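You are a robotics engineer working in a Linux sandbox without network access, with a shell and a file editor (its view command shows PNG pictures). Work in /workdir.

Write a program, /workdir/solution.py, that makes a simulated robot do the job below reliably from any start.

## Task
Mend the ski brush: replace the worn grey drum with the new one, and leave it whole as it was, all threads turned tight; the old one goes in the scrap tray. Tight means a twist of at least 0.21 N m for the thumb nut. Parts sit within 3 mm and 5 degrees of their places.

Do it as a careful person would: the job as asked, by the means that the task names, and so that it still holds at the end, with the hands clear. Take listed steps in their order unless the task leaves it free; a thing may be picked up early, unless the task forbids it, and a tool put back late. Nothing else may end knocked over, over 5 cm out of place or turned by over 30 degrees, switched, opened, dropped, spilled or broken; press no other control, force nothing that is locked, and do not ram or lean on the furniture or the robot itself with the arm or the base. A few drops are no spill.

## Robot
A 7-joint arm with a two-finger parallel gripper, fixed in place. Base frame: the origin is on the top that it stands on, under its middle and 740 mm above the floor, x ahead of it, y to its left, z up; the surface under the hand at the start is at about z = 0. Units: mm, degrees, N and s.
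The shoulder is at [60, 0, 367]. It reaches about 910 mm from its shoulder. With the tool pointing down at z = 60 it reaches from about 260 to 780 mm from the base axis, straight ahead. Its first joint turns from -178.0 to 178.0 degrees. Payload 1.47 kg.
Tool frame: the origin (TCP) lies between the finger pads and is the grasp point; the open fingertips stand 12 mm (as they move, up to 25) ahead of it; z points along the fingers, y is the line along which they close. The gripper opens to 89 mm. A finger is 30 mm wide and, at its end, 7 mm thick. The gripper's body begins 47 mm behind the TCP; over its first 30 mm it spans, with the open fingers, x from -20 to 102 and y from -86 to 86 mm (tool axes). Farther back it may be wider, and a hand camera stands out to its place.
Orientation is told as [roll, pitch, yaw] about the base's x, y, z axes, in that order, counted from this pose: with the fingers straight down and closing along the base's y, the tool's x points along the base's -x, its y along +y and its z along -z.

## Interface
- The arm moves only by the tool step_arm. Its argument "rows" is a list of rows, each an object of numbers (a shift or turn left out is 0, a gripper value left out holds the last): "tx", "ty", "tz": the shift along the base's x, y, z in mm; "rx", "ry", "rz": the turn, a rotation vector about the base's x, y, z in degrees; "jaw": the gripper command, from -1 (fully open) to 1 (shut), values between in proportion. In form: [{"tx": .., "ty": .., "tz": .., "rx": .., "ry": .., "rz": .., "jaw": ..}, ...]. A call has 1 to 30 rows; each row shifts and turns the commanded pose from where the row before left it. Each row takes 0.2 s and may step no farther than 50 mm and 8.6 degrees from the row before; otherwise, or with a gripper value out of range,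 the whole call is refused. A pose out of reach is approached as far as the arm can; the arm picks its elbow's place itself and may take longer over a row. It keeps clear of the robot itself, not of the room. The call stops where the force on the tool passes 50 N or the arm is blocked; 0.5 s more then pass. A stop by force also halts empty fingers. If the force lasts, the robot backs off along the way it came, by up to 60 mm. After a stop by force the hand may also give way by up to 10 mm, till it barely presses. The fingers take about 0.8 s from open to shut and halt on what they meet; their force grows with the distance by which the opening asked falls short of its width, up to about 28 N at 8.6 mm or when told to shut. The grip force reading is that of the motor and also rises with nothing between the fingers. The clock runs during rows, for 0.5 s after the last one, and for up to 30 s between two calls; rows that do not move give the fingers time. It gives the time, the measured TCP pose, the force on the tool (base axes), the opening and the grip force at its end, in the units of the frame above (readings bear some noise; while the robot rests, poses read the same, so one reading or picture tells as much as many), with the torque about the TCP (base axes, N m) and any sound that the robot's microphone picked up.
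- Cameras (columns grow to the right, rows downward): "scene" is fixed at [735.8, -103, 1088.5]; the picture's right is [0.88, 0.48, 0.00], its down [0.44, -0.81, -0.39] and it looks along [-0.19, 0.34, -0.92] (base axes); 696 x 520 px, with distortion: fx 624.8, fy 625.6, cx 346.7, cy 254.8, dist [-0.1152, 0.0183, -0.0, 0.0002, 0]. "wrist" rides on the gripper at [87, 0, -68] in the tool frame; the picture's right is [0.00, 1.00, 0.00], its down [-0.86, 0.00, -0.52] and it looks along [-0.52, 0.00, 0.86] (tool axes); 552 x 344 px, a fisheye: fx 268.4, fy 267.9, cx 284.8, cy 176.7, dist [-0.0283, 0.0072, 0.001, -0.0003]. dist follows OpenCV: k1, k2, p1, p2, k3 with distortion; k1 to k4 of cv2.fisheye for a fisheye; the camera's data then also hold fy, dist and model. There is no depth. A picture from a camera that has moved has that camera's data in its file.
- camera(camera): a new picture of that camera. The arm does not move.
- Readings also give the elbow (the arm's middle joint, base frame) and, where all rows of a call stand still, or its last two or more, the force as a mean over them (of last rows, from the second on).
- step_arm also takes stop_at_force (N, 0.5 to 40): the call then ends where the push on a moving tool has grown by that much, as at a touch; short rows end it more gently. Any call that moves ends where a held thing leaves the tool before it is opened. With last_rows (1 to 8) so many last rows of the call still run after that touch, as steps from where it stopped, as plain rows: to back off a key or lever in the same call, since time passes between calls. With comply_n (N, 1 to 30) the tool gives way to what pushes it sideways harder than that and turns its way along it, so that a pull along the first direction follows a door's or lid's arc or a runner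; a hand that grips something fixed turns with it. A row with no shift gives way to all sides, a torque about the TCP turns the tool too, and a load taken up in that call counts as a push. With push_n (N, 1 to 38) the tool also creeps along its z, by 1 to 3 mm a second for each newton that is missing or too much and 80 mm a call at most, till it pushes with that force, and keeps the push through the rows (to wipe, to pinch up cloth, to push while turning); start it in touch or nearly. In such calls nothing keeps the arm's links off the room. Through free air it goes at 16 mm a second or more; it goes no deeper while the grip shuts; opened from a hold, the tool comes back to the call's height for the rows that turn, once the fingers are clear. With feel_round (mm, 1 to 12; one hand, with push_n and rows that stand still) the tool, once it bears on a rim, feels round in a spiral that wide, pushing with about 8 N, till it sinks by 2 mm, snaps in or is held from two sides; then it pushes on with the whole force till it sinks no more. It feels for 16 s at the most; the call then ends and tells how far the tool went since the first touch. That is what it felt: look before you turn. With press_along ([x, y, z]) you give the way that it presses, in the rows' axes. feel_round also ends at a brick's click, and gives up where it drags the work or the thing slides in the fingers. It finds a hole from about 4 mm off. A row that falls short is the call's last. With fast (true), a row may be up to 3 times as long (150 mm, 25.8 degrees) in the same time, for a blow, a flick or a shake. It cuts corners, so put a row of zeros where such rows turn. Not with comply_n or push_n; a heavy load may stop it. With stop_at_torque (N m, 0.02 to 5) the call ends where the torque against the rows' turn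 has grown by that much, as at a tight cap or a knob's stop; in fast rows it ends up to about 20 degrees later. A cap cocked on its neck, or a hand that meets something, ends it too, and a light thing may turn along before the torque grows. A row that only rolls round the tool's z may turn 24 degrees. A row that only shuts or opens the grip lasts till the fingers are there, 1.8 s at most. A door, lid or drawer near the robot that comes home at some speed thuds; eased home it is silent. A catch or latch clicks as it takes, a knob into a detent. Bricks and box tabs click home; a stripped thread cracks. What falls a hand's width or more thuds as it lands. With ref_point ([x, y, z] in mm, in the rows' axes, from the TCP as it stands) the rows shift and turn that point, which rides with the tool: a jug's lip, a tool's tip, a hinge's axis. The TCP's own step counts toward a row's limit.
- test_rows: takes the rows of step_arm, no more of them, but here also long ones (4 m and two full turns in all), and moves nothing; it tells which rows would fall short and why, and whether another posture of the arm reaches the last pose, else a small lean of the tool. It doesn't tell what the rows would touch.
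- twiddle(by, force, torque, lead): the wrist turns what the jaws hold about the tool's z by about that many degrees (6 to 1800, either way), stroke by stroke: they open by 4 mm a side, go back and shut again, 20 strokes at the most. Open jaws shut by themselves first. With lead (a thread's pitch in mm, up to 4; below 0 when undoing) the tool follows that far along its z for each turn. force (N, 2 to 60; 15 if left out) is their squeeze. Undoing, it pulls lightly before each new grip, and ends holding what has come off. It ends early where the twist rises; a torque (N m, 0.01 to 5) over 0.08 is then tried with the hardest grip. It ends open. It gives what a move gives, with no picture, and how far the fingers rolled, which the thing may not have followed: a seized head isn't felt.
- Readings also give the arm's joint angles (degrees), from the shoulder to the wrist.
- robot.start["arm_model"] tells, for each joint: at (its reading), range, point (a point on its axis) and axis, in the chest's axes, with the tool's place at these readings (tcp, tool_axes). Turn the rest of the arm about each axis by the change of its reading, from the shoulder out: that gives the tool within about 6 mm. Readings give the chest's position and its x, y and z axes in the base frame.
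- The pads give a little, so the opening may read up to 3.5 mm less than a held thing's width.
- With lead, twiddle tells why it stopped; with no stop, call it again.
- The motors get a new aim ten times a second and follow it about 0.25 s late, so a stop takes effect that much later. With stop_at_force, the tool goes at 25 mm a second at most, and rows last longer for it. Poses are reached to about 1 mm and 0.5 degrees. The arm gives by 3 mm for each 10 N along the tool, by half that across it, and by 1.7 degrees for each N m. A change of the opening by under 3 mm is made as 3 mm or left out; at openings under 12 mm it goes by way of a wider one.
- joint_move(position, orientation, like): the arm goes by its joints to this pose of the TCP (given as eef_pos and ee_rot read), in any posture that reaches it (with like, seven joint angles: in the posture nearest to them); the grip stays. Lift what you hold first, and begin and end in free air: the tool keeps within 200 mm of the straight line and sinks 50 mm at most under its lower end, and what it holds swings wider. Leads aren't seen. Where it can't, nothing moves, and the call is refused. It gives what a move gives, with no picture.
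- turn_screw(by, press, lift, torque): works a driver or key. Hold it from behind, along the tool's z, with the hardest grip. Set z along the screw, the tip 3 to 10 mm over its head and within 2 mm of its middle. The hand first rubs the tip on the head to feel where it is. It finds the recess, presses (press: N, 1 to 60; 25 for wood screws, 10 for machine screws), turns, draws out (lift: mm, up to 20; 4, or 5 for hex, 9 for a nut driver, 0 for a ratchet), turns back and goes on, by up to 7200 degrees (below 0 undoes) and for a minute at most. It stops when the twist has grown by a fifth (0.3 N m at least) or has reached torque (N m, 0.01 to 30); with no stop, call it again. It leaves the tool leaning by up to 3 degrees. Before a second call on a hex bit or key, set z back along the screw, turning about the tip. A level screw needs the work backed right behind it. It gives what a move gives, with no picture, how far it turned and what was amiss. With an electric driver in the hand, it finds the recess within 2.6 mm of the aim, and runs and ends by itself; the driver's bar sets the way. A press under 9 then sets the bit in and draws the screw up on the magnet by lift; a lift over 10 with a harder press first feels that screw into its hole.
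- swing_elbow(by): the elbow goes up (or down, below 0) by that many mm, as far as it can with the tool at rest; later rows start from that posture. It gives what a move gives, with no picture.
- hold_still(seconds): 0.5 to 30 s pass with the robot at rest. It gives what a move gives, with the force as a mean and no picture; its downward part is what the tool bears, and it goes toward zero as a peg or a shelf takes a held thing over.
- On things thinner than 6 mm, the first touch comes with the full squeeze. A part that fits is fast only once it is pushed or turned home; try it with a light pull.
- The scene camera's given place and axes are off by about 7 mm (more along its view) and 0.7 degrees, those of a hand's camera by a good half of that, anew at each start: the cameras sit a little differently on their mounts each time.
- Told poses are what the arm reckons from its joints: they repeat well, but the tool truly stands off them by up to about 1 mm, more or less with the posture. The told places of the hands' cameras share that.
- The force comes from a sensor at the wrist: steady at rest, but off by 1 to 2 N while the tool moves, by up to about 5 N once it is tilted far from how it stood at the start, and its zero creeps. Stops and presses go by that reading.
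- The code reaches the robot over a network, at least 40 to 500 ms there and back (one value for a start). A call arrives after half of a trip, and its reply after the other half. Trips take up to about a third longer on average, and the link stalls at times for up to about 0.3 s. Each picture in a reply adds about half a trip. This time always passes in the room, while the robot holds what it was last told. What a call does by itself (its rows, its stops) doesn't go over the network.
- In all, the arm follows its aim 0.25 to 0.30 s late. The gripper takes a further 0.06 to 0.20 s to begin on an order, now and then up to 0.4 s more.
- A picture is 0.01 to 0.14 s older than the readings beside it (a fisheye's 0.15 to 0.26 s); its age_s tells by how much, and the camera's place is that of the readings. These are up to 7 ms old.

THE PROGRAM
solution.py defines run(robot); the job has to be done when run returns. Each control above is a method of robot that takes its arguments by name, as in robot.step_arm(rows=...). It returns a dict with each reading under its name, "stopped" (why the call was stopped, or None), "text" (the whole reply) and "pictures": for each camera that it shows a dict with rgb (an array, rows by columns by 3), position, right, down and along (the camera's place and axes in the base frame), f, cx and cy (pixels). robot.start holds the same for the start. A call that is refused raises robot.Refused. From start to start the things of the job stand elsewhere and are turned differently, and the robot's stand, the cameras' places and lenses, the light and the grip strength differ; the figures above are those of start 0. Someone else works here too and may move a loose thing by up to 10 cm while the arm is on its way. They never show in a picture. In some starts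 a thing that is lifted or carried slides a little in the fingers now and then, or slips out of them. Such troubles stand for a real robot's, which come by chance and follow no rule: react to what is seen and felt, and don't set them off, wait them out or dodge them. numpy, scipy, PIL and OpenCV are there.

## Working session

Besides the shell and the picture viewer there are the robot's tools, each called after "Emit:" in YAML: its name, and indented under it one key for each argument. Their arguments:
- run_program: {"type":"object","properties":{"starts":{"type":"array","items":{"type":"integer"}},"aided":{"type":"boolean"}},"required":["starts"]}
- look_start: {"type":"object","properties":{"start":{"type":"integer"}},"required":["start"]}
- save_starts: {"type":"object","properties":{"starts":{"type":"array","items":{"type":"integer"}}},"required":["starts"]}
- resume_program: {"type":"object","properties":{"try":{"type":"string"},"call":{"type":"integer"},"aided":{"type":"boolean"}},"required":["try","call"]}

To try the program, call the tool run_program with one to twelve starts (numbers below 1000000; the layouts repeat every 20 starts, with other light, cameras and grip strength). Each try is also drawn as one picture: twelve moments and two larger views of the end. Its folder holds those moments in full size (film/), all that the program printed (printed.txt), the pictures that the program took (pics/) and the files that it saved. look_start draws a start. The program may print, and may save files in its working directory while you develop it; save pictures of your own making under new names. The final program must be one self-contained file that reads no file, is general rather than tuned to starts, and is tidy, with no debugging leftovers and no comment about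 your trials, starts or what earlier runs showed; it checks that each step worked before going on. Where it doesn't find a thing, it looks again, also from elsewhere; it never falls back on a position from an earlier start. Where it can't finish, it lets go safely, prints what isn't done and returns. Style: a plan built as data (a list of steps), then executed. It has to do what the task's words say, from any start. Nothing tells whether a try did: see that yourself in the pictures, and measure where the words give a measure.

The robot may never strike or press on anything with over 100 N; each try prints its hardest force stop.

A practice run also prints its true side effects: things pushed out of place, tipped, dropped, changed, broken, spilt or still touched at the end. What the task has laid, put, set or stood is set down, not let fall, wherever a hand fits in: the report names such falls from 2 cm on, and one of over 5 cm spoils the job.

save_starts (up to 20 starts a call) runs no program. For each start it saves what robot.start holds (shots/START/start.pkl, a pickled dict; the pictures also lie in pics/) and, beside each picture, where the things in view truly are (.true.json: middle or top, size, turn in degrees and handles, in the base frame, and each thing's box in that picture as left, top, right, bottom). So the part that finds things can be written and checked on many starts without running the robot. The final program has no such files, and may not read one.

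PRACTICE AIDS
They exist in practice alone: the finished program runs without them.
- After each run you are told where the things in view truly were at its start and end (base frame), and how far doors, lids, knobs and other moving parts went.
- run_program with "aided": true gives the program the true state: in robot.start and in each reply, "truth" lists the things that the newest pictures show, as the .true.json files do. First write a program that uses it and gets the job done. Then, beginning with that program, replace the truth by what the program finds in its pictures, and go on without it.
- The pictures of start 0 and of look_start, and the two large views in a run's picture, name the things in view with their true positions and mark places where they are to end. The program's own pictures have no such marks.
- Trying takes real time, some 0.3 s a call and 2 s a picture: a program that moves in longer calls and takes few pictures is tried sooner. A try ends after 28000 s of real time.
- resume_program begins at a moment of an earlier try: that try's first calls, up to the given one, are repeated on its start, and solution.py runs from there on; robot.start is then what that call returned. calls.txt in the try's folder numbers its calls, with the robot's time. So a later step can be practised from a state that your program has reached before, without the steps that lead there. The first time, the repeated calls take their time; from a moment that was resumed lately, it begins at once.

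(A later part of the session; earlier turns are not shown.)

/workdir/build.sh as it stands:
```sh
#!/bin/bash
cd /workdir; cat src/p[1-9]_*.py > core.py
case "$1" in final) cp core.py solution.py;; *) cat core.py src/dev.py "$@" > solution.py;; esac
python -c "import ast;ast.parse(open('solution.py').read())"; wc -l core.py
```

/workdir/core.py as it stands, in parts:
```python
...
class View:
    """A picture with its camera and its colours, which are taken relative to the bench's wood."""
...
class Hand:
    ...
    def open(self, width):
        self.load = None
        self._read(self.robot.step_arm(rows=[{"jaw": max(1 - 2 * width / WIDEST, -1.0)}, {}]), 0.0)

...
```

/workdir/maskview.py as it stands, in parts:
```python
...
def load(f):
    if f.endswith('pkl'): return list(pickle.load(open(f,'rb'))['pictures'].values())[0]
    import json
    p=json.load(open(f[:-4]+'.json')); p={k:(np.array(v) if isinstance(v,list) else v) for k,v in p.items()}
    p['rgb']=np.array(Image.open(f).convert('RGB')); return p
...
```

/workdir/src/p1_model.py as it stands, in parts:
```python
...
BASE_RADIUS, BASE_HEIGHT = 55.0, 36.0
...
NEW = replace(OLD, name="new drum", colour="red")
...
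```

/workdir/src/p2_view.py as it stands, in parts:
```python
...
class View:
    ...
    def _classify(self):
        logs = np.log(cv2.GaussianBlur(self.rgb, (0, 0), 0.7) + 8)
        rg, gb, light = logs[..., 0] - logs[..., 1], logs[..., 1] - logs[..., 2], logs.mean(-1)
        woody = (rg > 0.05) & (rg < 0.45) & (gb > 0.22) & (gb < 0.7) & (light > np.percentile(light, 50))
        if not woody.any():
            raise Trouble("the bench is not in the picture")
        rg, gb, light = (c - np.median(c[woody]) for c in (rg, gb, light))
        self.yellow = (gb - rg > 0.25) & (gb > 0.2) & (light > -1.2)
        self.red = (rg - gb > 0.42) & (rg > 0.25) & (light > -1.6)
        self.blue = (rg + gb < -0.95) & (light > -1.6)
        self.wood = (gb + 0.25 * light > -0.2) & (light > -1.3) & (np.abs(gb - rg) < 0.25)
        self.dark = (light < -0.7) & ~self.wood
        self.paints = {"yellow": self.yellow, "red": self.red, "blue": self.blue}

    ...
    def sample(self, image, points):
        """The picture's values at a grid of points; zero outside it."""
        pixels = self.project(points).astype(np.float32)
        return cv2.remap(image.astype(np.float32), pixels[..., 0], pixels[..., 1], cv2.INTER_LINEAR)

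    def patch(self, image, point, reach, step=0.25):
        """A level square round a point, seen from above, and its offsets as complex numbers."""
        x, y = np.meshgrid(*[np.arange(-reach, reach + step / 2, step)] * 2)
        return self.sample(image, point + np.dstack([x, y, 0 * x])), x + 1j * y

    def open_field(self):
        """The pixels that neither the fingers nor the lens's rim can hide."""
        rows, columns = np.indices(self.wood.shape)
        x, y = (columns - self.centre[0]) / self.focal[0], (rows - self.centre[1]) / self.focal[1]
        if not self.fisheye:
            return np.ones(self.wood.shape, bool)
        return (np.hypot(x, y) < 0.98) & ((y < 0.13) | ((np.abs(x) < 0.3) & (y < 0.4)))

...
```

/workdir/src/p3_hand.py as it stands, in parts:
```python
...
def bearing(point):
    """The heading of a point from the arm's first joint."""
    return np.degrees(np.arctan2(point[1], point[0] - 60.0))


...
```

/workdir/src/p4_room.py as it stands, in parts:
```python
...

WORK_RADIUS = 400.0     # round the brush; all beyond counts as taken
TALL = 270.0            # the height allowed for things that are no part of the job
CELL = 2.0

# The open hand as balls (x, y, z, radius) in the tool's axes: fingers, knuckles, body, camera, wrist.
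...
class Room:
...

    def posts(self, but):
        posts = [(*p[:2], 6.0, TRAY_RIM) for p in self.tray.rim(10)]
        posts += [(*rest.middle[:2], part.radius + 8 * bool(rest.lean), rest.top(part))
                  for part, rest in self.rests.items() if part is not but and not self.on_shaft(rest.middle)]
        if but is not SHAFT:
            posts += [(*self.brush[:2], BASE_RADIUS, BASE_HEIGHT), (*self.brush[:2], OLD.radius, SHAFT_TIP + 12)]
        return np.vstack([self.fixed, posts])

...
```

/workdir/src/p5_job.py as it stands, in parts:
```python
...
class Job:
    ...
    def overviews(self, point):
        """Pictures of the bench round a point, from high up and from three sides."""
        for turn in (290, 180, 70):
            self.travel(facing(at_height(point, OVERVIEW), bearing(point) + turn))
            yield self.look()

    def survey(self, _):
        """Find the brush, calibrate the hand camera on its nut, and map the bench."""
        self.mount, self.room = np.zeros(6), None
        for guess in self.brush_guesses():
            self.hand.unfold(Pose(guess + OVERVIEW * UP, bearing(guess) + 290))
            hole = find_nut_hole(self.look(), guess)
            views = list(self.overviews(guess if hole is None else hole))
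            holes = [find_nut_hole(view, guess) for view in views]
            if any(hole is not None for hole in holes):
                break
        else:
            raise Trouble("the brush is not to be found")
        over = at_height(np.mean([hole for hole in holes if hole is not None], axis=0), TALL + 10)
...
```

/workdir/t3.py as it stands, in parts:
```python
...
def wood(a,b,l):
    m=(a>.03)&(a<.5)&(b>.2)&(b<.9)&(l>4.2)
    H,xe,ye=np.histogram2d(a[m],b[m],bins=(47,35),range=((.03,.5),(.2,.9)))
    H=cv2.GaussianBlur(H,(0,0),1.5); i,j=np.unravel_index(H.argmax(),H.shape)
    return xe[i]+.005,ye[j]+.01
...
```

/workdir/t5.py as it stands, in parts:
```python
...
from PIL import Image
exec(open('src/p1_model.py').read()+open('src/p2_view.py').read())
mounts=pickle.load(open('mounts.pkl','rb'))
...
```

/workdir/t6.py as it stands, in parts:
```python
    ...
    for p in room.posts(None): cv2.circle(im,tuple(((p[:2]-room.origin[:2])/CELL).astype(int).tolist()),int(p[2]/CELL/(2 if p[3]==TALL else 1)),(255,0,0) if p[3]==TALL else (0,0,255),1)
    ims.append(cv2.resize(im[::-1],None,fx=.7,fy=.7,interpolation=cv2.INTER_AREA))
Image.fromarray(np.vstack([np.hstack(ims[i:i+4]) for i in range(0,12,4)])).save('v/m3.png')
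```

View /workdir/v/m3.png

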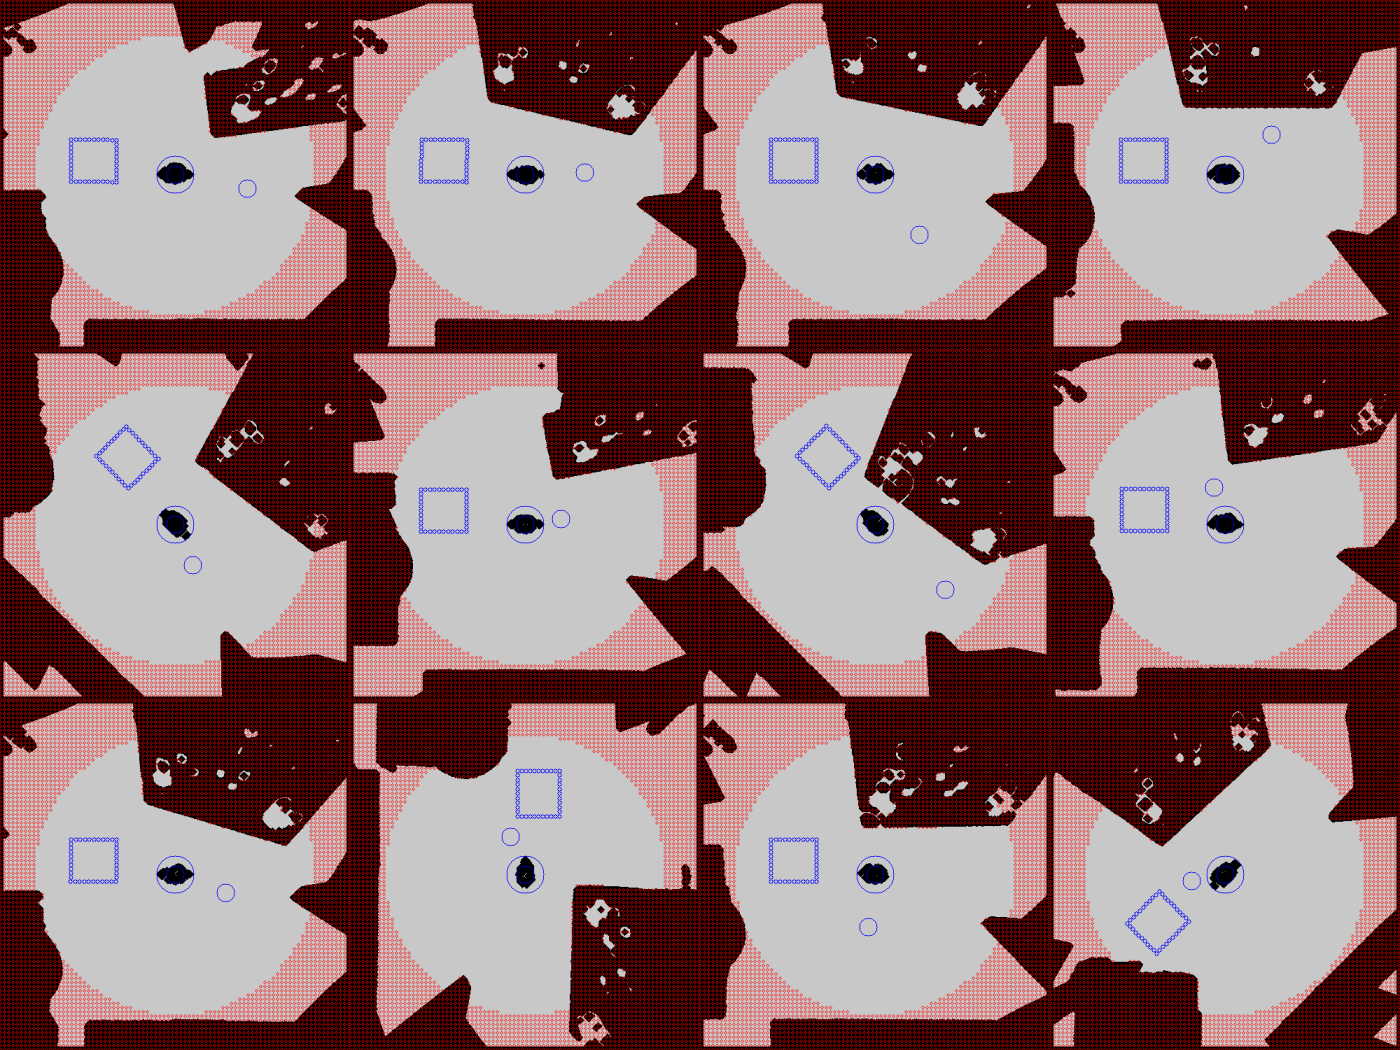

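```bash
cd /workdir; cat > t7.py <<'E'
import pickle
from PIL import Image
exec(open('core.py').read())
ims=[]
for s in [0,1,2,3,5,7,8,10,13,17,18,19]:
  for n in ['c0']:
    v=View(pickle.load(open(f'runs/006_start{s}/{n}.pkl','rb'))['pictures']['wrist'])
    logs=np.log(cv2.GaussianBlur(v.rgb,(0,0),2.0)+8); rg,gb=logs[...,0]-logs[...,1],logs[...,1]-logs[...,2]
    d=rg-gb; d-=np.median(d[40:160,180:380][v.wood[40:160,180:380]])
    c=cv2.applyColorMap(np.uint8(np.clip((d+.1)/.4*255,0,255)),cv2.COLORMAP_JET)[...,::-1].copy(); c[~v.wood]=0
    ims+=[cv2.resize(x,None,fx=.46,fy=.46,interpolation=cv2.INTER_AREA) for x in (v.rgb.astype(np.uint8),c)]
Image.fromarray(np.vstack([np.hstack(ims[i:i+6]) for i in range(0,24,6)])).save('v/m3.png')
E
python t7.py
```

```text
(no output)
```

View /workdir/v/m3.png

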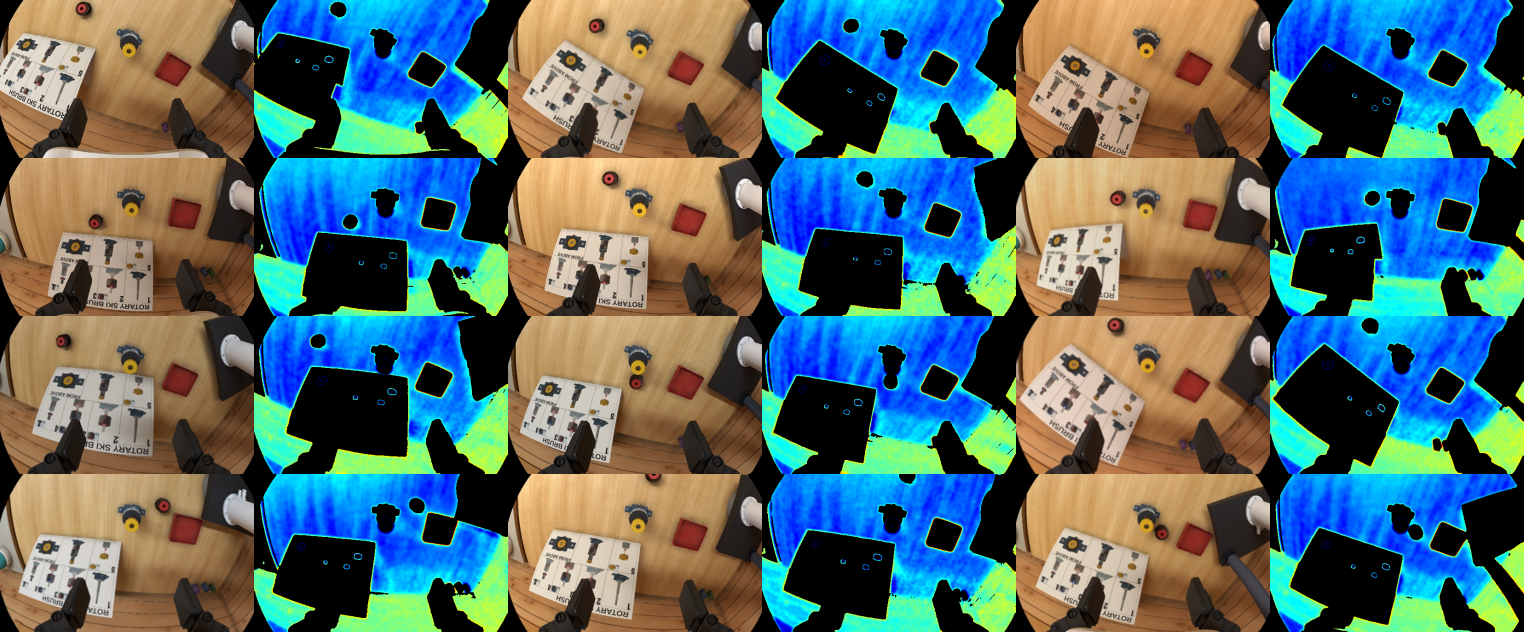

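```bash
cd /workdir; python - <<'E'
s=open('src/p2_view.py').read()
s=s.replace('''        self.paints = {''','''        self.ruddiness = cv2.GaussianBlur(rg - gb, (0, 0), 2.0)
        self.paints = {''')
open('src/p2_view.py','w').write(s)
s=open('src/p4_room.py').read()
a=s.index("        x, y = np.meshgrid"); b=s.index("    def posts(")
s=s[:a]+'''        x, y = np.meshgrid(*[np.arange(-WORK_RADIUS - 40, WORK_RADIUS + 40, CELL)] * 2)
        ground, radius = brush + np.dstack([x, y, 0 * x]), np.hypot(x, y)
        bare = np.linalg.norm((ground - rests[NEW].middle)[..., :2], axis=-1) < NEW.radius + 15
        excess = np.zeros(x.shape)
        for view in views:
            bare |= view.sample((view.wood | view.red) & view.open_field(), ground) > 0.9
            wood = view.sample(view.wood & view.open_field(), ground) > 0.9
            tint = view.sample(view.ruddiness, ground)
            excess += wood * (tint - np.median(tint[wood & (radius < 300)]) - WALL_TINT)
        wall = ndimage.binary_opening((excess > 0) & (radius > 300), iterations=10)
        taken = ndimage.binary_opening(~bare | wall, iterations=5, border_value=1)
        self.origin, self.bare = ground[0, 0], ~taken
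        tall = ((taken & (radius > BASE_RADIUS + 20)) | (radius > WORK_RADIUS))[::6, ::6]
        self.fixed = np.array([(*p[:2], 8.0, TALL) for p in ground[::6, ::6][tall]])

'''+s[b:]
s=s.replace("WORK_RADIUS = 400.0 ","WORK_RADIUS = 540.0 ").replace("CELL = 2.0\n","WALL_TINT = 0.05        # the wooden wall is ruddier than the bench by more than this\nCELL = 2.0\n")
open('src/p4_room.py','w').write(s)
s=open('src/p5_job.py').read()
s=s.replace("from three sides","from all sides").replace("for turn in (290, 180, 70):","for turn in (320, 225, 135, 40):").replace("bearing(guess) + 290))","bearing(guess) + 320))")
open('src/p5_job.py','w').write(s)
E
./build.sh; sed -i 's/fx=.7,fy=.7/fx=.6,fy=.6/' t6.py; python t6.py | grep -v "^[0-9]" | sed 's/.*)\] //'
```

```text
1076 core.py
[99, 89, 68, 51, 45, 1, -45, -46, -15, 49, 56, 65, 51] [48, 40, 39, 0, -54, -55, -2, -11, -53, -56, -56, -56, -5]
[82, 75, 79, 44, 25, 25, -13, -43, -45, -45, -33, 16, 52] [35, 49, 13, -52, -37, 27, -22, -56, -56, -56, -56, -50, -2]
[81, 53, 46, 68, 80, 59, 7, -31, -43, -35, -18, 27, 53] [2, 3, 14, 35, 65, 40, -15, -32, 26, 71, 43, -7, -25]
[99, 99, 94, 82, 78, 73, 40, 26, -18, -41, -43, -29, 10] [-2, -7, 1, 0, 7, 19, 13, -44, -56, -56, -56, -56, -47]
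[48, 49, 33, 20, 20, 24, 51, 3, -39, -45, -45, -27, 33] [13, 16, 25, 26, -29, -4, 31, 20, 14, 5, -10, -4, -31]
[31, 27, 32, 41, 28, 20, 20, -35, -54, -28, 28, 30, 37] [-14, -6, -6, 1, 13, 29, 25, -26, -56, -56, -56, -31, -8]
[57, 57, 43, 34, 17, -1, -27, -56, -56, -56, -56, -56, -56] [-37, -56, -56, -56, -56, -56, -38, -26, 4, -12, -56, -56, -56]
[66, 73, 59, 46, 38, 34, 35, -19, -44, -45, 12, 22, 46] [-56, -48, -17, -12, -6, -51, -56, -56, -55, -6, -12, -1, 4]
[63, 61, 29, 20, 22, 4, -38, -45, -48, -45, -29, 28, 51] [37, 47, 57, 31, -30, -48, 5, -50, -56, -56, -45, -7, -35]
[46, 40, 38, 42, 50, 48, 25, -32, -52, -56, -8, 34, 44] [0, 3, 5, -3, 1, -29, -56, -55, -18, 0, -2, -4, 1]
[20, 23, 49, 61, 58, 45, 7, -43, -56, -56, -56, -17, 30] [33, 14, 18, 48, 40, 31, 18, 17, 10, -31, -56, -31, 10]
[29, 39, 53, 61, 47, 35, 25, -24, -45, -45, -45, 8, 20] [-16, -45, -56, -53, -23, -16, -56, -56, -56, -28, 16, 6, -4]
```

View /workdir/v/m3.png

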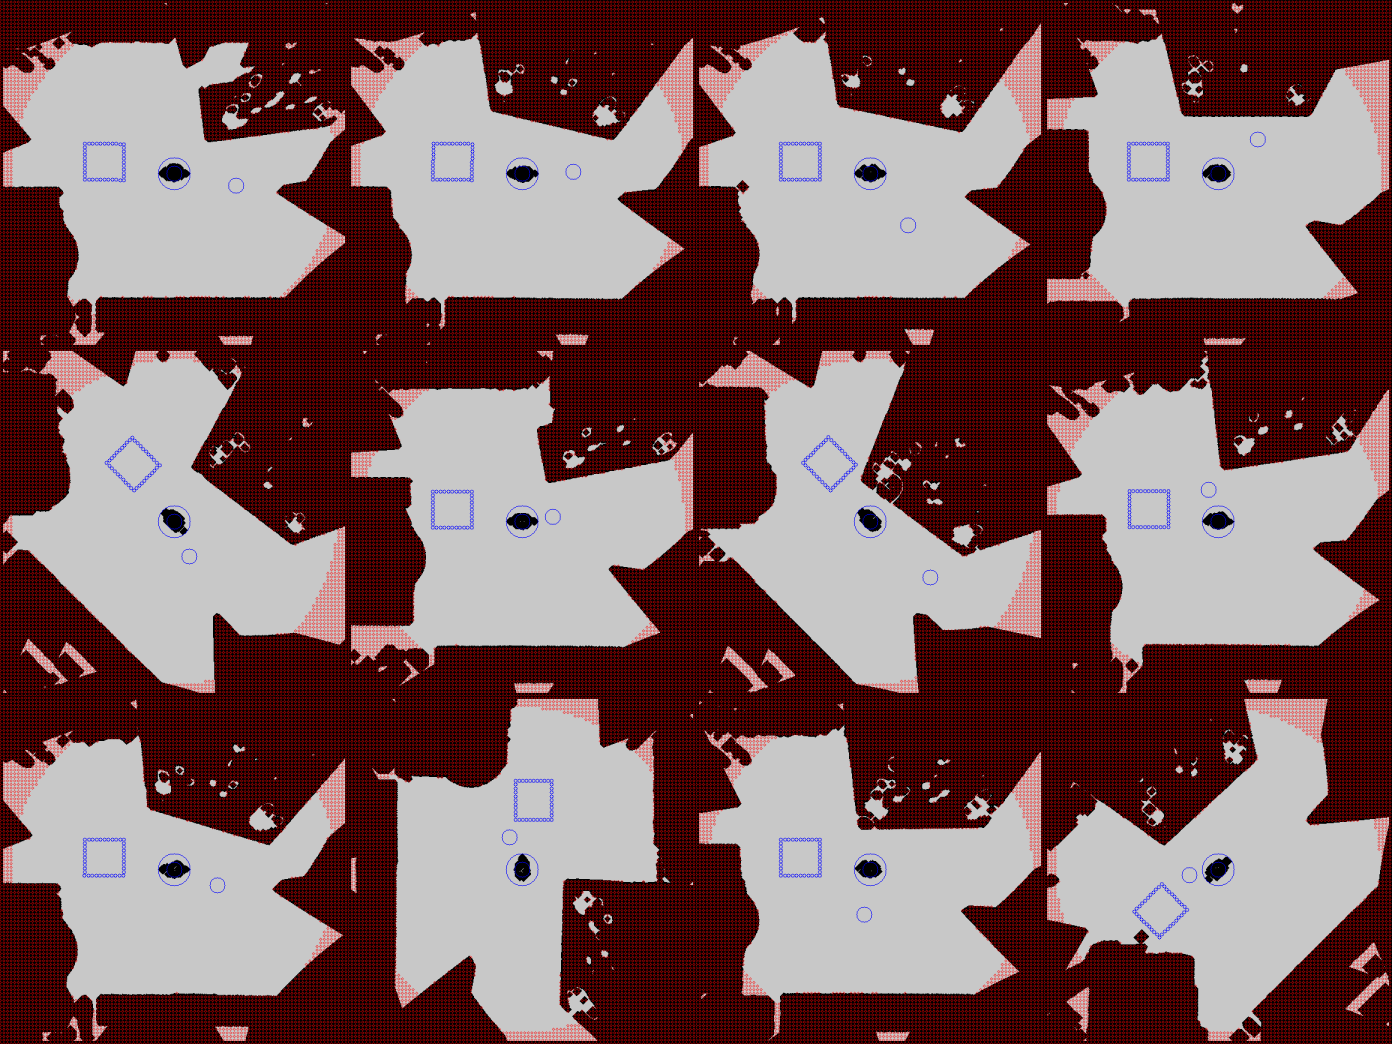

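```bash
cd /workdir; sed -i 's/(excess > 0) & (radius > 300)/(excess > 0) \& (radius > 350)/' src/p4_room.py; ./build.sh
```

```text
1076 core.py
```

Emit:
run_program:
  starts: [0,1,8,10]
  aided: true

```text
start 0: the program ran to its end; ended at 1187 s after 665 calls; force stops 0; side effects: none; picture: runs/008_start0/film.png
truly, at the start (base frame, mm): new drum middle [637.0, 231.0, 21.0], turned 143.0 degrees; white nylon drum middle [430.0, 270.0, 103.0], turned 0.0 degrees; brush grip middle [430.0, 270.0, 150.0], turned 0.0 degrees; thumb nut middle [430.0, 270.0, 185.0], turned 0.0 degrees; worn grey drum middle [430.0, 270.0, 61.0], turned 0.0 degrees; roto scrap top [200.0, 310.0, 4.0], turned 0.0 degrees
truly, at the end (base frame, mm): new drum middle [430.0, 270.0, 61.0], turned -120.0 degrees; white nylon drum middle [430.0, 270.0, 103.0], turned -180.0 degrees; brush grip middle [430.0, 270.0, 150.0], turned -39.0 degrees; thumb nut middle [430.0, 270.0, 185.0], turned 124.0 degrees; worn grey drum middle [198.0, 311.0, 25.0], turned -10.0 degrees; roto scrap top [200.0, 310.0, 4.0], turned 0.0 degrees
put on the new drum: the new drum is no longer where it was seen
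tighten the thumb nut: the nut does not come tight
tighten the thumb nut: the nut does not come tight
tighten the thumb nut: the nut does not come tight
tighten the thumb nut: the nut does not come tight
tighten the thumb nut: the nut does not come tight
tighten the thumb nut: the nut does not come tight
tighten the thumb nut: the nut does not come tight
Not done: tighten the thumb nut; see that the worn drum is still in the tray; take the hand away
t 1186.5 calls 665 pics 37 cpu 17

start 1: the program ran to its end; ended at 1079 s after 587 calls; force stops 0; side effects: none; picture: runs/008_start1/film.png
truly, at the start (base frame, mm): new drum middle [649.0, 279.0, 21.0], turned -140.0 degrees; white nylon drum middle [480.0, 270.0, 103.0], turned 0.0 degrees; brush grip middle [480.0, 270.0, 150.0], turned 0.0 degrees; thumb nut middle [480.0, 270.0, 185.0], turned 0.0 degrees; worn grey drum middle [480.0, 270.0, 61.0], turned 0.0 degrees; roto scrap top [250.0, 310.0, 4.0], turned 0.0 degrees
truly, at the end (base frame, mm): new drum middle [480.0, 270.0, 61.0], turned -120.0 degrees; white nylon drum middle [480.0, 270.0, 103.0], turned -180.0 degrees; brush grip middle [481.0, 270.0, 150.0], turned 1.0 degrees; thumb nut middle [480.0, 270.0, 185.0], turned -104.0 degrees; worn grey drum middle [249.0, 312.0, 25.0], turned 16.0 degrees; roto scrap top [250.0, 310.0, 4.0], turned 0.0 degrees; leaflet middle [600.0, 522.0, 133.0], turned -13.0 degrees
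put on the grip: the grip is no longer where it was seen
tighten the thumb nut: the nut does not come tight
tighten the thumb nut: the nut does not come tight
tighten the thumb nut: the nut does not come tight
tighten the thumb nut: the nut does not come tight
tighten the thumb nut: the nut does not come tight
tighten the thumb nut: the nut does not come tight
tighten the thumb nut: the nut does not come tight
Not done: tighten the thumb nut; see that the worn drum is still in the tray; take the hand away
t 1078.3 calls 587 pics 30 cpu 15

start 8: the program ran to its end; ended at 1180 s after 607 calls; force stops 0; side effects: none; picture: runs/008_start8/film.png
truly, at the start (base frame, mm): new drum middle [623.0, -299.0, 21.0], turned -169.0 degrees; white nylon drum middle [424.0, -113.0, 103.0], turned -45.0 degrees; brush grip middle [424.0, -113.0, 150.0], turned -45.0 degrees; thumb nut middle [424.0, -113.0, 185.0], turned -45.0 degrees; worn grey drum middle [424.0, -113.0, 61.0], turned -45.0 degrees; roto scrap top [290.0, 78.0, 4.0], turned -45.0 degrees; scrap tray middle [290.0, 78.0, 13.0], turned -45.0 degrees; leaflet middle [617.0, -28.0, 133.0], turned -37.0 degrees
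truly, at the end (base frame, mm): new drum middle [424.0, -113.0, 61.0], turned 72.0 degrees; white nylon drum middle [425.0, -113.0, 103.0], turned -48.0 degrees; brush grip middle [424.0, -113.0, 150.0], turned 143.0 degrees; thumb nut middle [424.0, -113.0, 185.0], turned 116.0 degrees; worn grey drum middle [290.0, 80.0, 25.0], turned -10.0 degrees; roto scrap top [290.0, 78.0, 4.0], turned -45.0 degrees; leaflet middle [617.0, -28.0, 133.0], turned -37.0 degrees
put on the new drum: the new drum does not go down the shaft
tighten the thumb nut: the nut does not come tight
tighten the thumb nut: the nut does not come tight
tighten the thumb nut: the nut does not come tight
tighten the thumb nut: the nut does not come tight
tighten the thumb nut: the nut does not come tight
tighten the thumb nut: the nut does not come tight
tighten the thumb nut: the nut does not come tight
Not done: tighten the thumb nut; see that the worn drum is still in the tray; take the hand away
t 1179.8 calls 607 pics 30 cpu 16

start 10: the program ran to its end; ended at 899 s after 580 calls; force stops 0; side effects: none; picture: runs/008_start10/film.png
truly, at the start (base frame, mm): new drum middle [398.0, 326.0, 21.0], turned -126.0 degrees; white nylon drum middle [430.0, 220.0, 103.0], turned 0.0 degrees; brush grip middle [430.0, 220.0, 150.0], turned 0.0 degrees; thumb nut middle [430.0, 220.0, 185.0], turned 0.0 degrees; worn grey drum middle [430.0, 220.0, 61.0], turned 0.0 degrees; roto scrap top [200.0, 260.0, 4.0], turned 0.0 degrees
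truly, at the end (base frame, mm): new drum middle [430.0, 220.0, 61.0], turned -121.0 degrees; white nylon drum middle [430.0, 220.0, 103.0], turned -60.0 degrees; brush grip middle [430.0, 220.0, 150.0], turned -48.0 degrees; thumb nut middle [430.0, 220.0, 185.0], turned 136.0 degrees; worn grey drum middle [197.0, 262.0, 25.0], turned -19.0 degrees; roto scrap top [200.0, 260.0, 4.0], turned 0.0 degrees
tighten the thumb nut: the nut does not come tight
tighten the thumb nut: the nut does not come tight
tighten the thumb nut: the nut does not come tight
tighten the thumb nut: the nut does not come tight
tighten the thumb nut: the nut does not come tight
tighten the thumb nut: the nut does not come tight
tighten the thumb nut: the nut does not come tight
Not done: tighten the thumb nut; see that the worn drum is still in the tray; take the hand away
t 899.0 calls 580 pics 28 cpu 13
```

```bash
cd /workdir; grep -n "^ *> \(screw_on\|tighten\)" runs/008_start0/log.txt | head -3; awk '/> screw_on/{f=1} f' runs/008_start0/log.txt | grep -v "n': 2}" | cut -c1-250 | head -90
```

```text
438: > screw_on  thumb nut
529: > tighten  thumb nut
573: > tighten  thumb nut
 > screw_on  thumb nut
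   > find  thumb nut
     > examine  thumb nut [377.5 431.6   9. ]
       # 327 step_ {'n': 8} t 616.6 [408.9, 398.8, 129.7] [-0.1, -0.1, -46.5] F [0.2, -0.2, 0.0] Mz 0.02 op 51.5 J [9, 37, 43, 112, -36, 45, -60] 
       # 328 hold_ {'seconds': 0.5} t 618.0 [408.9, 398.5, 129.8] [0.0, -0.1, -46.5] F [-0.3, -0.2, 0.0] Mz 0.01 op 51.5 J [9, 37, 43, 113, -36, 44, -60] 
       # 329 camera wrist pic 35 new[430.0, 270.0, 61.0]y-120.0t0 white[430.0, 270.0, 103.0]y-180.0t0 grip[430.0, 270.0, 150.0]y-39.0t0 nut[378.0, 433.0, 9.0]y-103.0t0 old[198.0, 311.0, 25.0]y-10.0t0
       < spot Rest([377.7 432.5   9. ] l0.0 h0 c24.6)
       # 331 step_ {'n': 26} t 625.5 [347.2, 464.1, 130.5] [0.1, -0.2, 133.6] F [0.1, -0.6, -0.1] Mz 0.01 op 51.5 J [49, 31, 10, 110, -8, 40, 110] 
       # 332 hold_ {'seconds': 0.5} t 626.9 [346.8, 463.8, 130.0] [0.1, -0.2, 133.7] F [-0.2, -0.2, 0.1] Mz 0.0 op 51.5 J [49, 31, 10, 110, -8, 40, 110] 
       # 333 camera wrist pic 36 new[430.0, 270.0, 61.0]y-120.0t0 white[430.0, 270.0, 103.0]y-180.0t0 grip[430.0, 270.0, 150.0]y-39.0t0 nut[378.0, 433.0, 9.0]y-103.0t0 old[198.0, 311.0, 25.0]y-10.0t0
       < spot Rest([377.8 432.5   9. ] l0.0 h0 c-29.8)
     < examine Rest([377.8 432.5   9. ] l0.0 h0 c-32.6)
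   < find Rest([377.8 432.5   9. ] l0.0 h0 c-32.6)
   > grasp  thumb nut Rest([377.8 432.5   9. ] l0.0 h0 c-32.6) Pose([377.8 432.5  27. ] d80 t0)
     # 336 step_ {'n': 4} t 631.4 [377.7, 431.5, 58.2] [-0.1, 0.0, 133.6] F [-0.2, -0.2, 0.2] Mz 0.0 op 61.5 J [46, 39, 7, 112, -9, 30, 106] 
     # 337 hold_ {'seconds': 0.5} t 632.8 [377.3, 431.5, 58.0] [-0.1, 0.0, 133.6] F [-0.2, -0.5, 0.2] Mz 0.01 op 61.5 J [46, 39, 7, 112, -9, 30, 106] 
     # 338 camera wrist pic 37 new[430.0, 270.0, 61.0]y-120.0t0 white[430.0, 270.0, 103.0]y-180.0t0 grip[430.0, 270.0, 150.0]y-39.0t0 nut[378.0, 433.0, 9.0]y-103.0t0 old[198.0, 311.0, 25.0]y-10.0t0
     # 339 step_ {'stop_at_force': 6.0, 'n': 7} t 635.7 [377.6, 431.5, 27.5] [-0.1, 0.0, 133.6] F [-0.4, 0.0, -0.1] Mz 0.01 op 61.5 J [47, 43, 6, 111, -10, 27, 107] 
   > carry_to_shaft  thumb nut 184.0 [np.float64(366.1101282161444)]
     > lift  thumb nut
       # 341 step_ {'stop_at_force': 18.0, 'n': 3} t 639.2 [377.7, 431.6, 42.4] [-0.1, 0.0, 133.6] F [-0.4, -0.2, 0.1] Mz 0.0 op 32.0 J [47, 41, 7, 111, -9, 28, 106] 
     < at_shaft Pose([430.  269.9 211. ] d330 t0)
     # 343 step_ {'n': 30} t 646.6 [418.2, 302.1, 260.8] [0.1, 0.2, -41.7] F [-0.3, -0.6, -0.3] Mz 0.0 op 32.0 J [-1, 6, 42, 123, -4, 52, -95] 
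     # 344 step_ {'n': 8} t 649.2 [428.2, 268.4, 249.6] [0.0, -0.1, 6.3] F [0.2, -0.5, -0.3] Mz 0.01 op 32.0 J [-5, 4, 42, 127, -3, 50, -148] 
   > lower  thumb nut 184.0
     # 345 step_ {'stop_at_force': 10.0, 'n': 15} t 652.8 [429.1, 268.6, 218.4] [0.1, -0.2, 6.3] F [0.0, 0.8, 0.3] Mz 0.0 op 32.0 J [-9, 8, 45, 129, -9, 45, -144] stopped in row 14: the force on the tool changed by as much as was asked; the commanded
     time_s: 661.1
eef_pos: [429.3, 270.2, 210.3]
ee_rot: [-0.5, 0.0, 6.2]
wrist_force: [-0.4, 0.4, 0.8]
mean force: [-1.89, 0.77, 7.12]
moment: [-0.04, -0.09, 0.01]
opening: 32.0
finger_force: 28.0
joint angles: [-7.6, 10.3, 44.6, 128.6, -10.9, 44.8, -141.8]
elbow: [152.9, 25.2, 649.0]
joints allow a turn about the tool's z of: [320.0, -60.0]
the tool went since the first touch: [0.2, 0.3, -0.3]
chest position: [0.1, -0.1, 366.9]
chest axes: [[1.0, 0.0001, 0.0], [-0.0001, 1.0, 0.0], [0.0, 0.0, 1.0]]
stopped in row 2: it sank and bears again, or is held from two sides; the commanded pose is now the measured one
   < lower 183.3
   # 348 step_ {'n': 1} t 663.7 [429.2, 270.1, 210.3] [-0.3, -0.3, 6.2] F [-0.4, 0.6, 1.6] Mz 0.0 op 32.0 J [-8, 10, 45, 129, -11, 44, -142] 
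   # 349 step_ {'stop_at_torque': 0.1, 'n': 21} t 670.5 [429.7, 269.3, 209.5] [-0.1, -0.2, 66.0] F [0.9, -2.2, 0.7] Mz -0.01 op 32.0 J [20, 7, 16, 129, -3, 43, 152] 
   # 351 step_ {'n': 16} t 676.7 [429.5, 270.0, 209.3] [0.2, 0.0, 6.3] F [0.0, 0.2, -0.2] Mz 0.0 op 44.8 J [-8, 10, 45, 129, -10, 44, -143] 
   # 352 step_ {'n': 1} t 677.8 [429.6, 270.0, 209.3] [0.1, 0.0, 6.0] F [-0.5, -0.1, 0.0] Mz 0.0 op 44.8 J [-8, 10, 45, 129, -10, 44, -142] 
   # 354 step_ {'stop_at_torque': 0.1, 'n': 21} t 687.6 [430.0, 269.9, 208.4] [0.1, 0.0, 66.1] F [0.6, 0.9, -1.4] Mz -0.03 op 32.0 J [21, 8, 16, 129, -3, 44, 152] 
     # 355 hold_ {'seconds': 0.5} t 689.0 [430.0, 269.9, 208.4] [0.1, 0.0, 66.2] F [0.2, 0.7, -1.9] Mz -0.03 op 32.0 J [21, 8, 16, 129, -3, 44, 152] 
     # 356 step_ {'n': 1} t 690.1 [430.0, 269.9, 208.5] [0.1, 0.0, 66.1] F [3.8, 3.3, -10.4] Mz -0.03 op 32.0 J [21, 8, 16, 129, -3, 44, 152] 
     # 357 hold_ {'seconds': 0.5} t 691.5 [430.0, 269.9, 208.5] [0.1, 0.0, 66.2] F [3.7, 3.1, -10.5] Mz -0.03 op 32.0 J [21, 8, 16, 129, -3, 44, 152] 
     # 358 step_ {'n': 1} t 692.6 [430.0, 269.9, 208.5] [0.1, 0.0, 66.2] F [1.2, 1.0, -4.6] Mz -0.03 op 32.0 J [21, 8, 16, 129, -3, 44, 152] 
   < on_thread True
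   # 360 step_ {'n': 15} t 699.5 [430.0, 270.0, 209.5] [0.2, 0.1, 6.2] F [-0.5, -0.4, -0.5] Mz -0.01 op 44.8 J [-2, 9, 39, 129, -8, 44, -144] 
   # 361 step_ {'n': 1} t 700.6 [430.0, 270.0, 209.5] [0.2, 0.1, 6.2] F [-0.8, 0.0, -0.6] Mz 0.0 op 44.8 J [-2, 9, 39, 129, -8, 44, -144] 
   # 363 step_ {'stop_at_torque': 0.1, 'n': 21} t 710.2 [429.9, 269.8, 208.6] [0.2, 0.1, 65.9] F [0.8, 1.0, 0.0] Mz -0.03 op 32.0 J [24, 8, 12, 129, -2, 44, 152] 
   # 365 step_ {'n': 16} t 716.6 [429.9, 269.7, 209.9] [0.3, -0.1, 6.4] F [-0.4, 0.1, -0.5] Mz 0.0 op 44.8 J [-3, 9, 40, 129, -8, 44, -144] 
   # 366 step_ {'n': 1} t 717.7 [429.9, 269.6, 209.8] [0.3, -0.1, 6.1] F [-0.3, 0.2, -0.4] Mz 0.0 op 44.8 J [-3, 9, 40, 129, -8, 44, -144] 
   # 368 step_ {'stop_at_torque': 0.1, 'n': 21} t 727.0 [430.1, 269.9, 208.9] [0.3, -0.1, 66.0] F [1.1, 1.0, -0.1] Mz -0.04 op 32.0 J [23, 8, 13, 129, -2, 44, 152] 
   # 370 step_ {'n': 16} t 733.7 [430.2, 270.6, 210.0] [0.1, 0.0, 6.0] F [-0.4, -0.6, 0.0] Mz 0.0 op 44.8 J [-4, 10, 41, 129, -9, 44, -143] 
   # 371 step_ {'n': 1} t 734.8 [430.1, 270.6, 209.9] [0.1, 0.0, 6.0] F [-0.7, -0.1, 0.2] Mz 0.0 op 44.8 J [-4, 10, 41, 129, -9, 44, -143] 
   # 373 step_ {'stop_at_torque': 0.1, 'n': 20} t 743.8 [430.2, 270.5, 209.0] [0.0, -0.1, 65.6] F [-1.8, 1.2, 2.7] Mz 0.03 op 32.0 J [23, 8, 13, 129, -2, 43, 152] 
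   # 375 step_ {'n': 16} t 749.7 [429.8, 270.4, 208.2] [0.2, -0.2, 6.1] F [0.1, 0.6, -0.6] Mz -0.01 op 44.8 J [-4, 10, 41, 129, -9, 44, -143] 
   # 376 step_ {'n': 1} t 750.8 [429.9, 270.0, 208.0] [0.2, -0.2, 6.1] F [-0.2, 0.3, -0.2] Mz 0.0 op 44.8 J [-4, 10, 41, 129, -9, 44, -143] 
   # 378 step_ {'stop_at_torque': 0.1, 'n': 21} t 760.1 [430.1, 269.8, 206.8] [0.1, 0.1, 65.9] F [0.7, 1.1, -0.1] Mz -0.03 op 32.0 J [23, 8, 13, 129, -3, 43, 152] 
   # 380 step_ {'n': 16} t 766.7 [429.7, 269.9, 207.9] [0.0, -0.3, 6.4] F [-0.6, 0.1, -0.1] Mz 0.0 op 44.8 J [-4, 10, 41, 129, -10, 44, -143] 
   # 381 step_ {'n': 1} t 767.8 [429.8, 269.8, 207.7] [0.0, -0.2, 6.1] F [-0.6, 0.0, -0.5] Mz 0.0 op 44.8 J [-4, 10, 41, 129, -10, 44, -143] 
   # 383 step_ {'stop_at_torque': 0.1, 'n': 21} t 777.4 [429.8, 269.9, 206.6] [-0.1, 0.2, 65.8] F [0.5, 1.1, -0.3] Mz -0.03 op 32.0 J [23, 8, 13, 129, -3, 43, 152] 
   # 385 step_ {'n': 16} t 783.8 [429.8, 269.8, 208.1] [0.0, 0.1, 6.1] F [-0.3, 0.1, -0.6] Mz 0.0 op 44.8 J [-4, 10, 41, 129, -9, 44, -143] 
   # 386 step_ {'n': 1} t 785.0 [429.9, 269.7, 208.1] [0.0, 0.1, 5.8] F [-0.4, -0.2, -0.4] Mz 0.0 op 44.8 J [-4, 10, 40, 129, -9, 44, -143] 
   # 388 step_ {'stop_at_torque': 0.1, 'n': 20} t 788.6 [430.5, 269.4, 207.9] [0.0, 0.2, -51.1] F [1.1, -0.5, -0.4] Mz -0.03 op 30.8 J [2, 9, 34, 129, -7, 44, -88] stopped in row 6: the torque grew by the amount asked; the commanded pose is now the m
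   > release  thumb nut Rest([430.  269.9 185. ] l0.0 h0 cNone)
     # 390 step_ {'n': 1} t 791.9 [429.9, 269.5, 247.9] [0.1, 0.1, -51.1] F [-0.4, -0.1, -0.4] Mz -0.01 op 56.0 J [2, 4, 35, 127, -3, 50, -91] 
 > tighten  thumb nut
   < at_shaft Pose([430.  269.9 203. ] d270 t0)
   > grasp  thumb nut Rest([430.  269.9 185. ] l0.0 h0 cNone) Pose([430.  269.9 203. ] d270 t0)
     # 393 step_ {'n': 1} t 795.0 [429.3, 270.4, 234.2] [0.1, 0.1, -53.7] F [0.2, -0.1, 0.0] Mz 0.0 op 61.2 J [2, 6, 35, 128, -4, 48, -87] 
     # 394 step_ {'stop_at_force': 6.0, 'n': 7} t 797.4 [429.2, 271.0, 203.1] [0.0, 0.1, -54.1] F [-0.6, 0.0, 0.0] Mz 0.01 op 61.2 J [3, 10, 34, 129, -8, 43, -84] 
   # 397 step_ {'n': 1} t 801.9 [429.3, 271.1, 203.4] [0.1, 0.1, -54.1] F [-0.5, -0.3, -0.1] Mz 0.01 op 44.5 J [3, 10, 34, 129, -8, 43, -84] 
   # 398 step_ {'n': 1} t 803.0 [430.0, 269.9, 203.5] [0.1, 0.1, -54.1] F [-0.3, -0.3, -0.2] Mz 0.01 op 44.5 J [3, 10, 34, 129, -8, 43, -84] 
   # 400 step_ {'stop_at_torque': 0.336, 'n': 30} t 808.9 [430.1, 270.1, 203.5] [0.0, 0.0, -71.2] F [-0.1, 0.8, -0.1] Mz -0.04 op 31.2 J [5, 10, 32, 129, -7, 43, -67] stopped in row 8: the torque grew by the amount asked; the commanded pose is now th
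   # 402 step_ {'n': 1} t 811.8 [430.1, 270.2, 203.6] [0.1, 0.0, -53.4] F [-0.3, -0.1, -0.3] Mz 0.0 op 44.5 J [3, 10, 34, 129, -8, 43, -85] 
   # 403 step_ {'n': 1} t 812.9 [430.2, 270.1, 203.6] [0.1, 0.0, -53.5] F [-0.9, 0.3, -0.2] Mz 0.0 op 44.5 J [3, 10, 34, 129, -8, 43, -85] 
   # 405 step_ {'stop_at_torque': 0.336, 'n': 30} t 815.9 [430.0, 270.2, 203.6] [0.0, 0.0, -54.9] F [-2.7, -0.8, 1.5] Mz -0.3 op 32.0 J [3, 10, 33, 129, -8, 43, -83] stopped in row 2: the torque grew by the amount asked; the commanded pose is now the
   # 407 step_ {'n': 1} t 818.5 [430.0, 270.2, 203.5] [0.0, 0.0, -53.2] F [-0.8, -0.3, -0.4] Mz 0.0 op 44.8 J [3, 10, 34, 129, -8, 43, -85] 
   # 408 step_ {'n': 1} t 819.7 [430.0, 270.2, 203.5] [0.0, 0.0, -53.2] F [-0.8, -0.5, -0.2] Mz 0.0 op 44.8 J [3, 10, 34, 129, -8, 43, -85] 
   # 410 step_ {'stop_at_torque': 0.336, 'n': 30} t 822.6 [429.6, 270.5, 203.2] [0.0, 0.0, -54.5] F [-2.0, -0.3, 1.6] Mz -0.27 op 32.0 J [3, 10, 33, 129, -8, 43, -84] stopped in row 2: the torque grew by the amount asked; the commanded pose is now th
   # 412 step_ {'n': 1} t 825.5 [429.7, 270.2, 203.1] [0.0, 0.0, -53.4] F [-0.7, -0.4, -0.4] Mz 0.0 op 44.8 J [3, 10, 34, 129, -8, 43, -85] 
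   # 413 step_ {'n': 1} t 826.6 [430.4, 269.0, 203.1] [0.0, 0.0, -53.4] F [-0.4, -0.5, 0.0] Mz 0.0 op 44.8 J [3, 10, 33, 129, -8, 43, -85] 
   # 415 step_ {'stop_at_torque': 0.336, 'n': 30} t 829.6 [430.3, 269.3, 203.2] [0.1, 0.0, -54.7] F [-0.5, 1.0, 0.8] Mz -0.17 op 32.0 J [3, 10, 33, 129, -8, 43, -84] stopped in row 3: the torque grew by the amount asked; the commanded pose is now the
   # 417 step_ {'n': 1} t 832.5 [430.4, 269.1, 202.9] [0.1, 0.0, -53.5] F [-0.1, -0.2, -0.1] Mz 0.0 op 44.8 J [3, 10, 33, 129, -8, 43, -85] 
```

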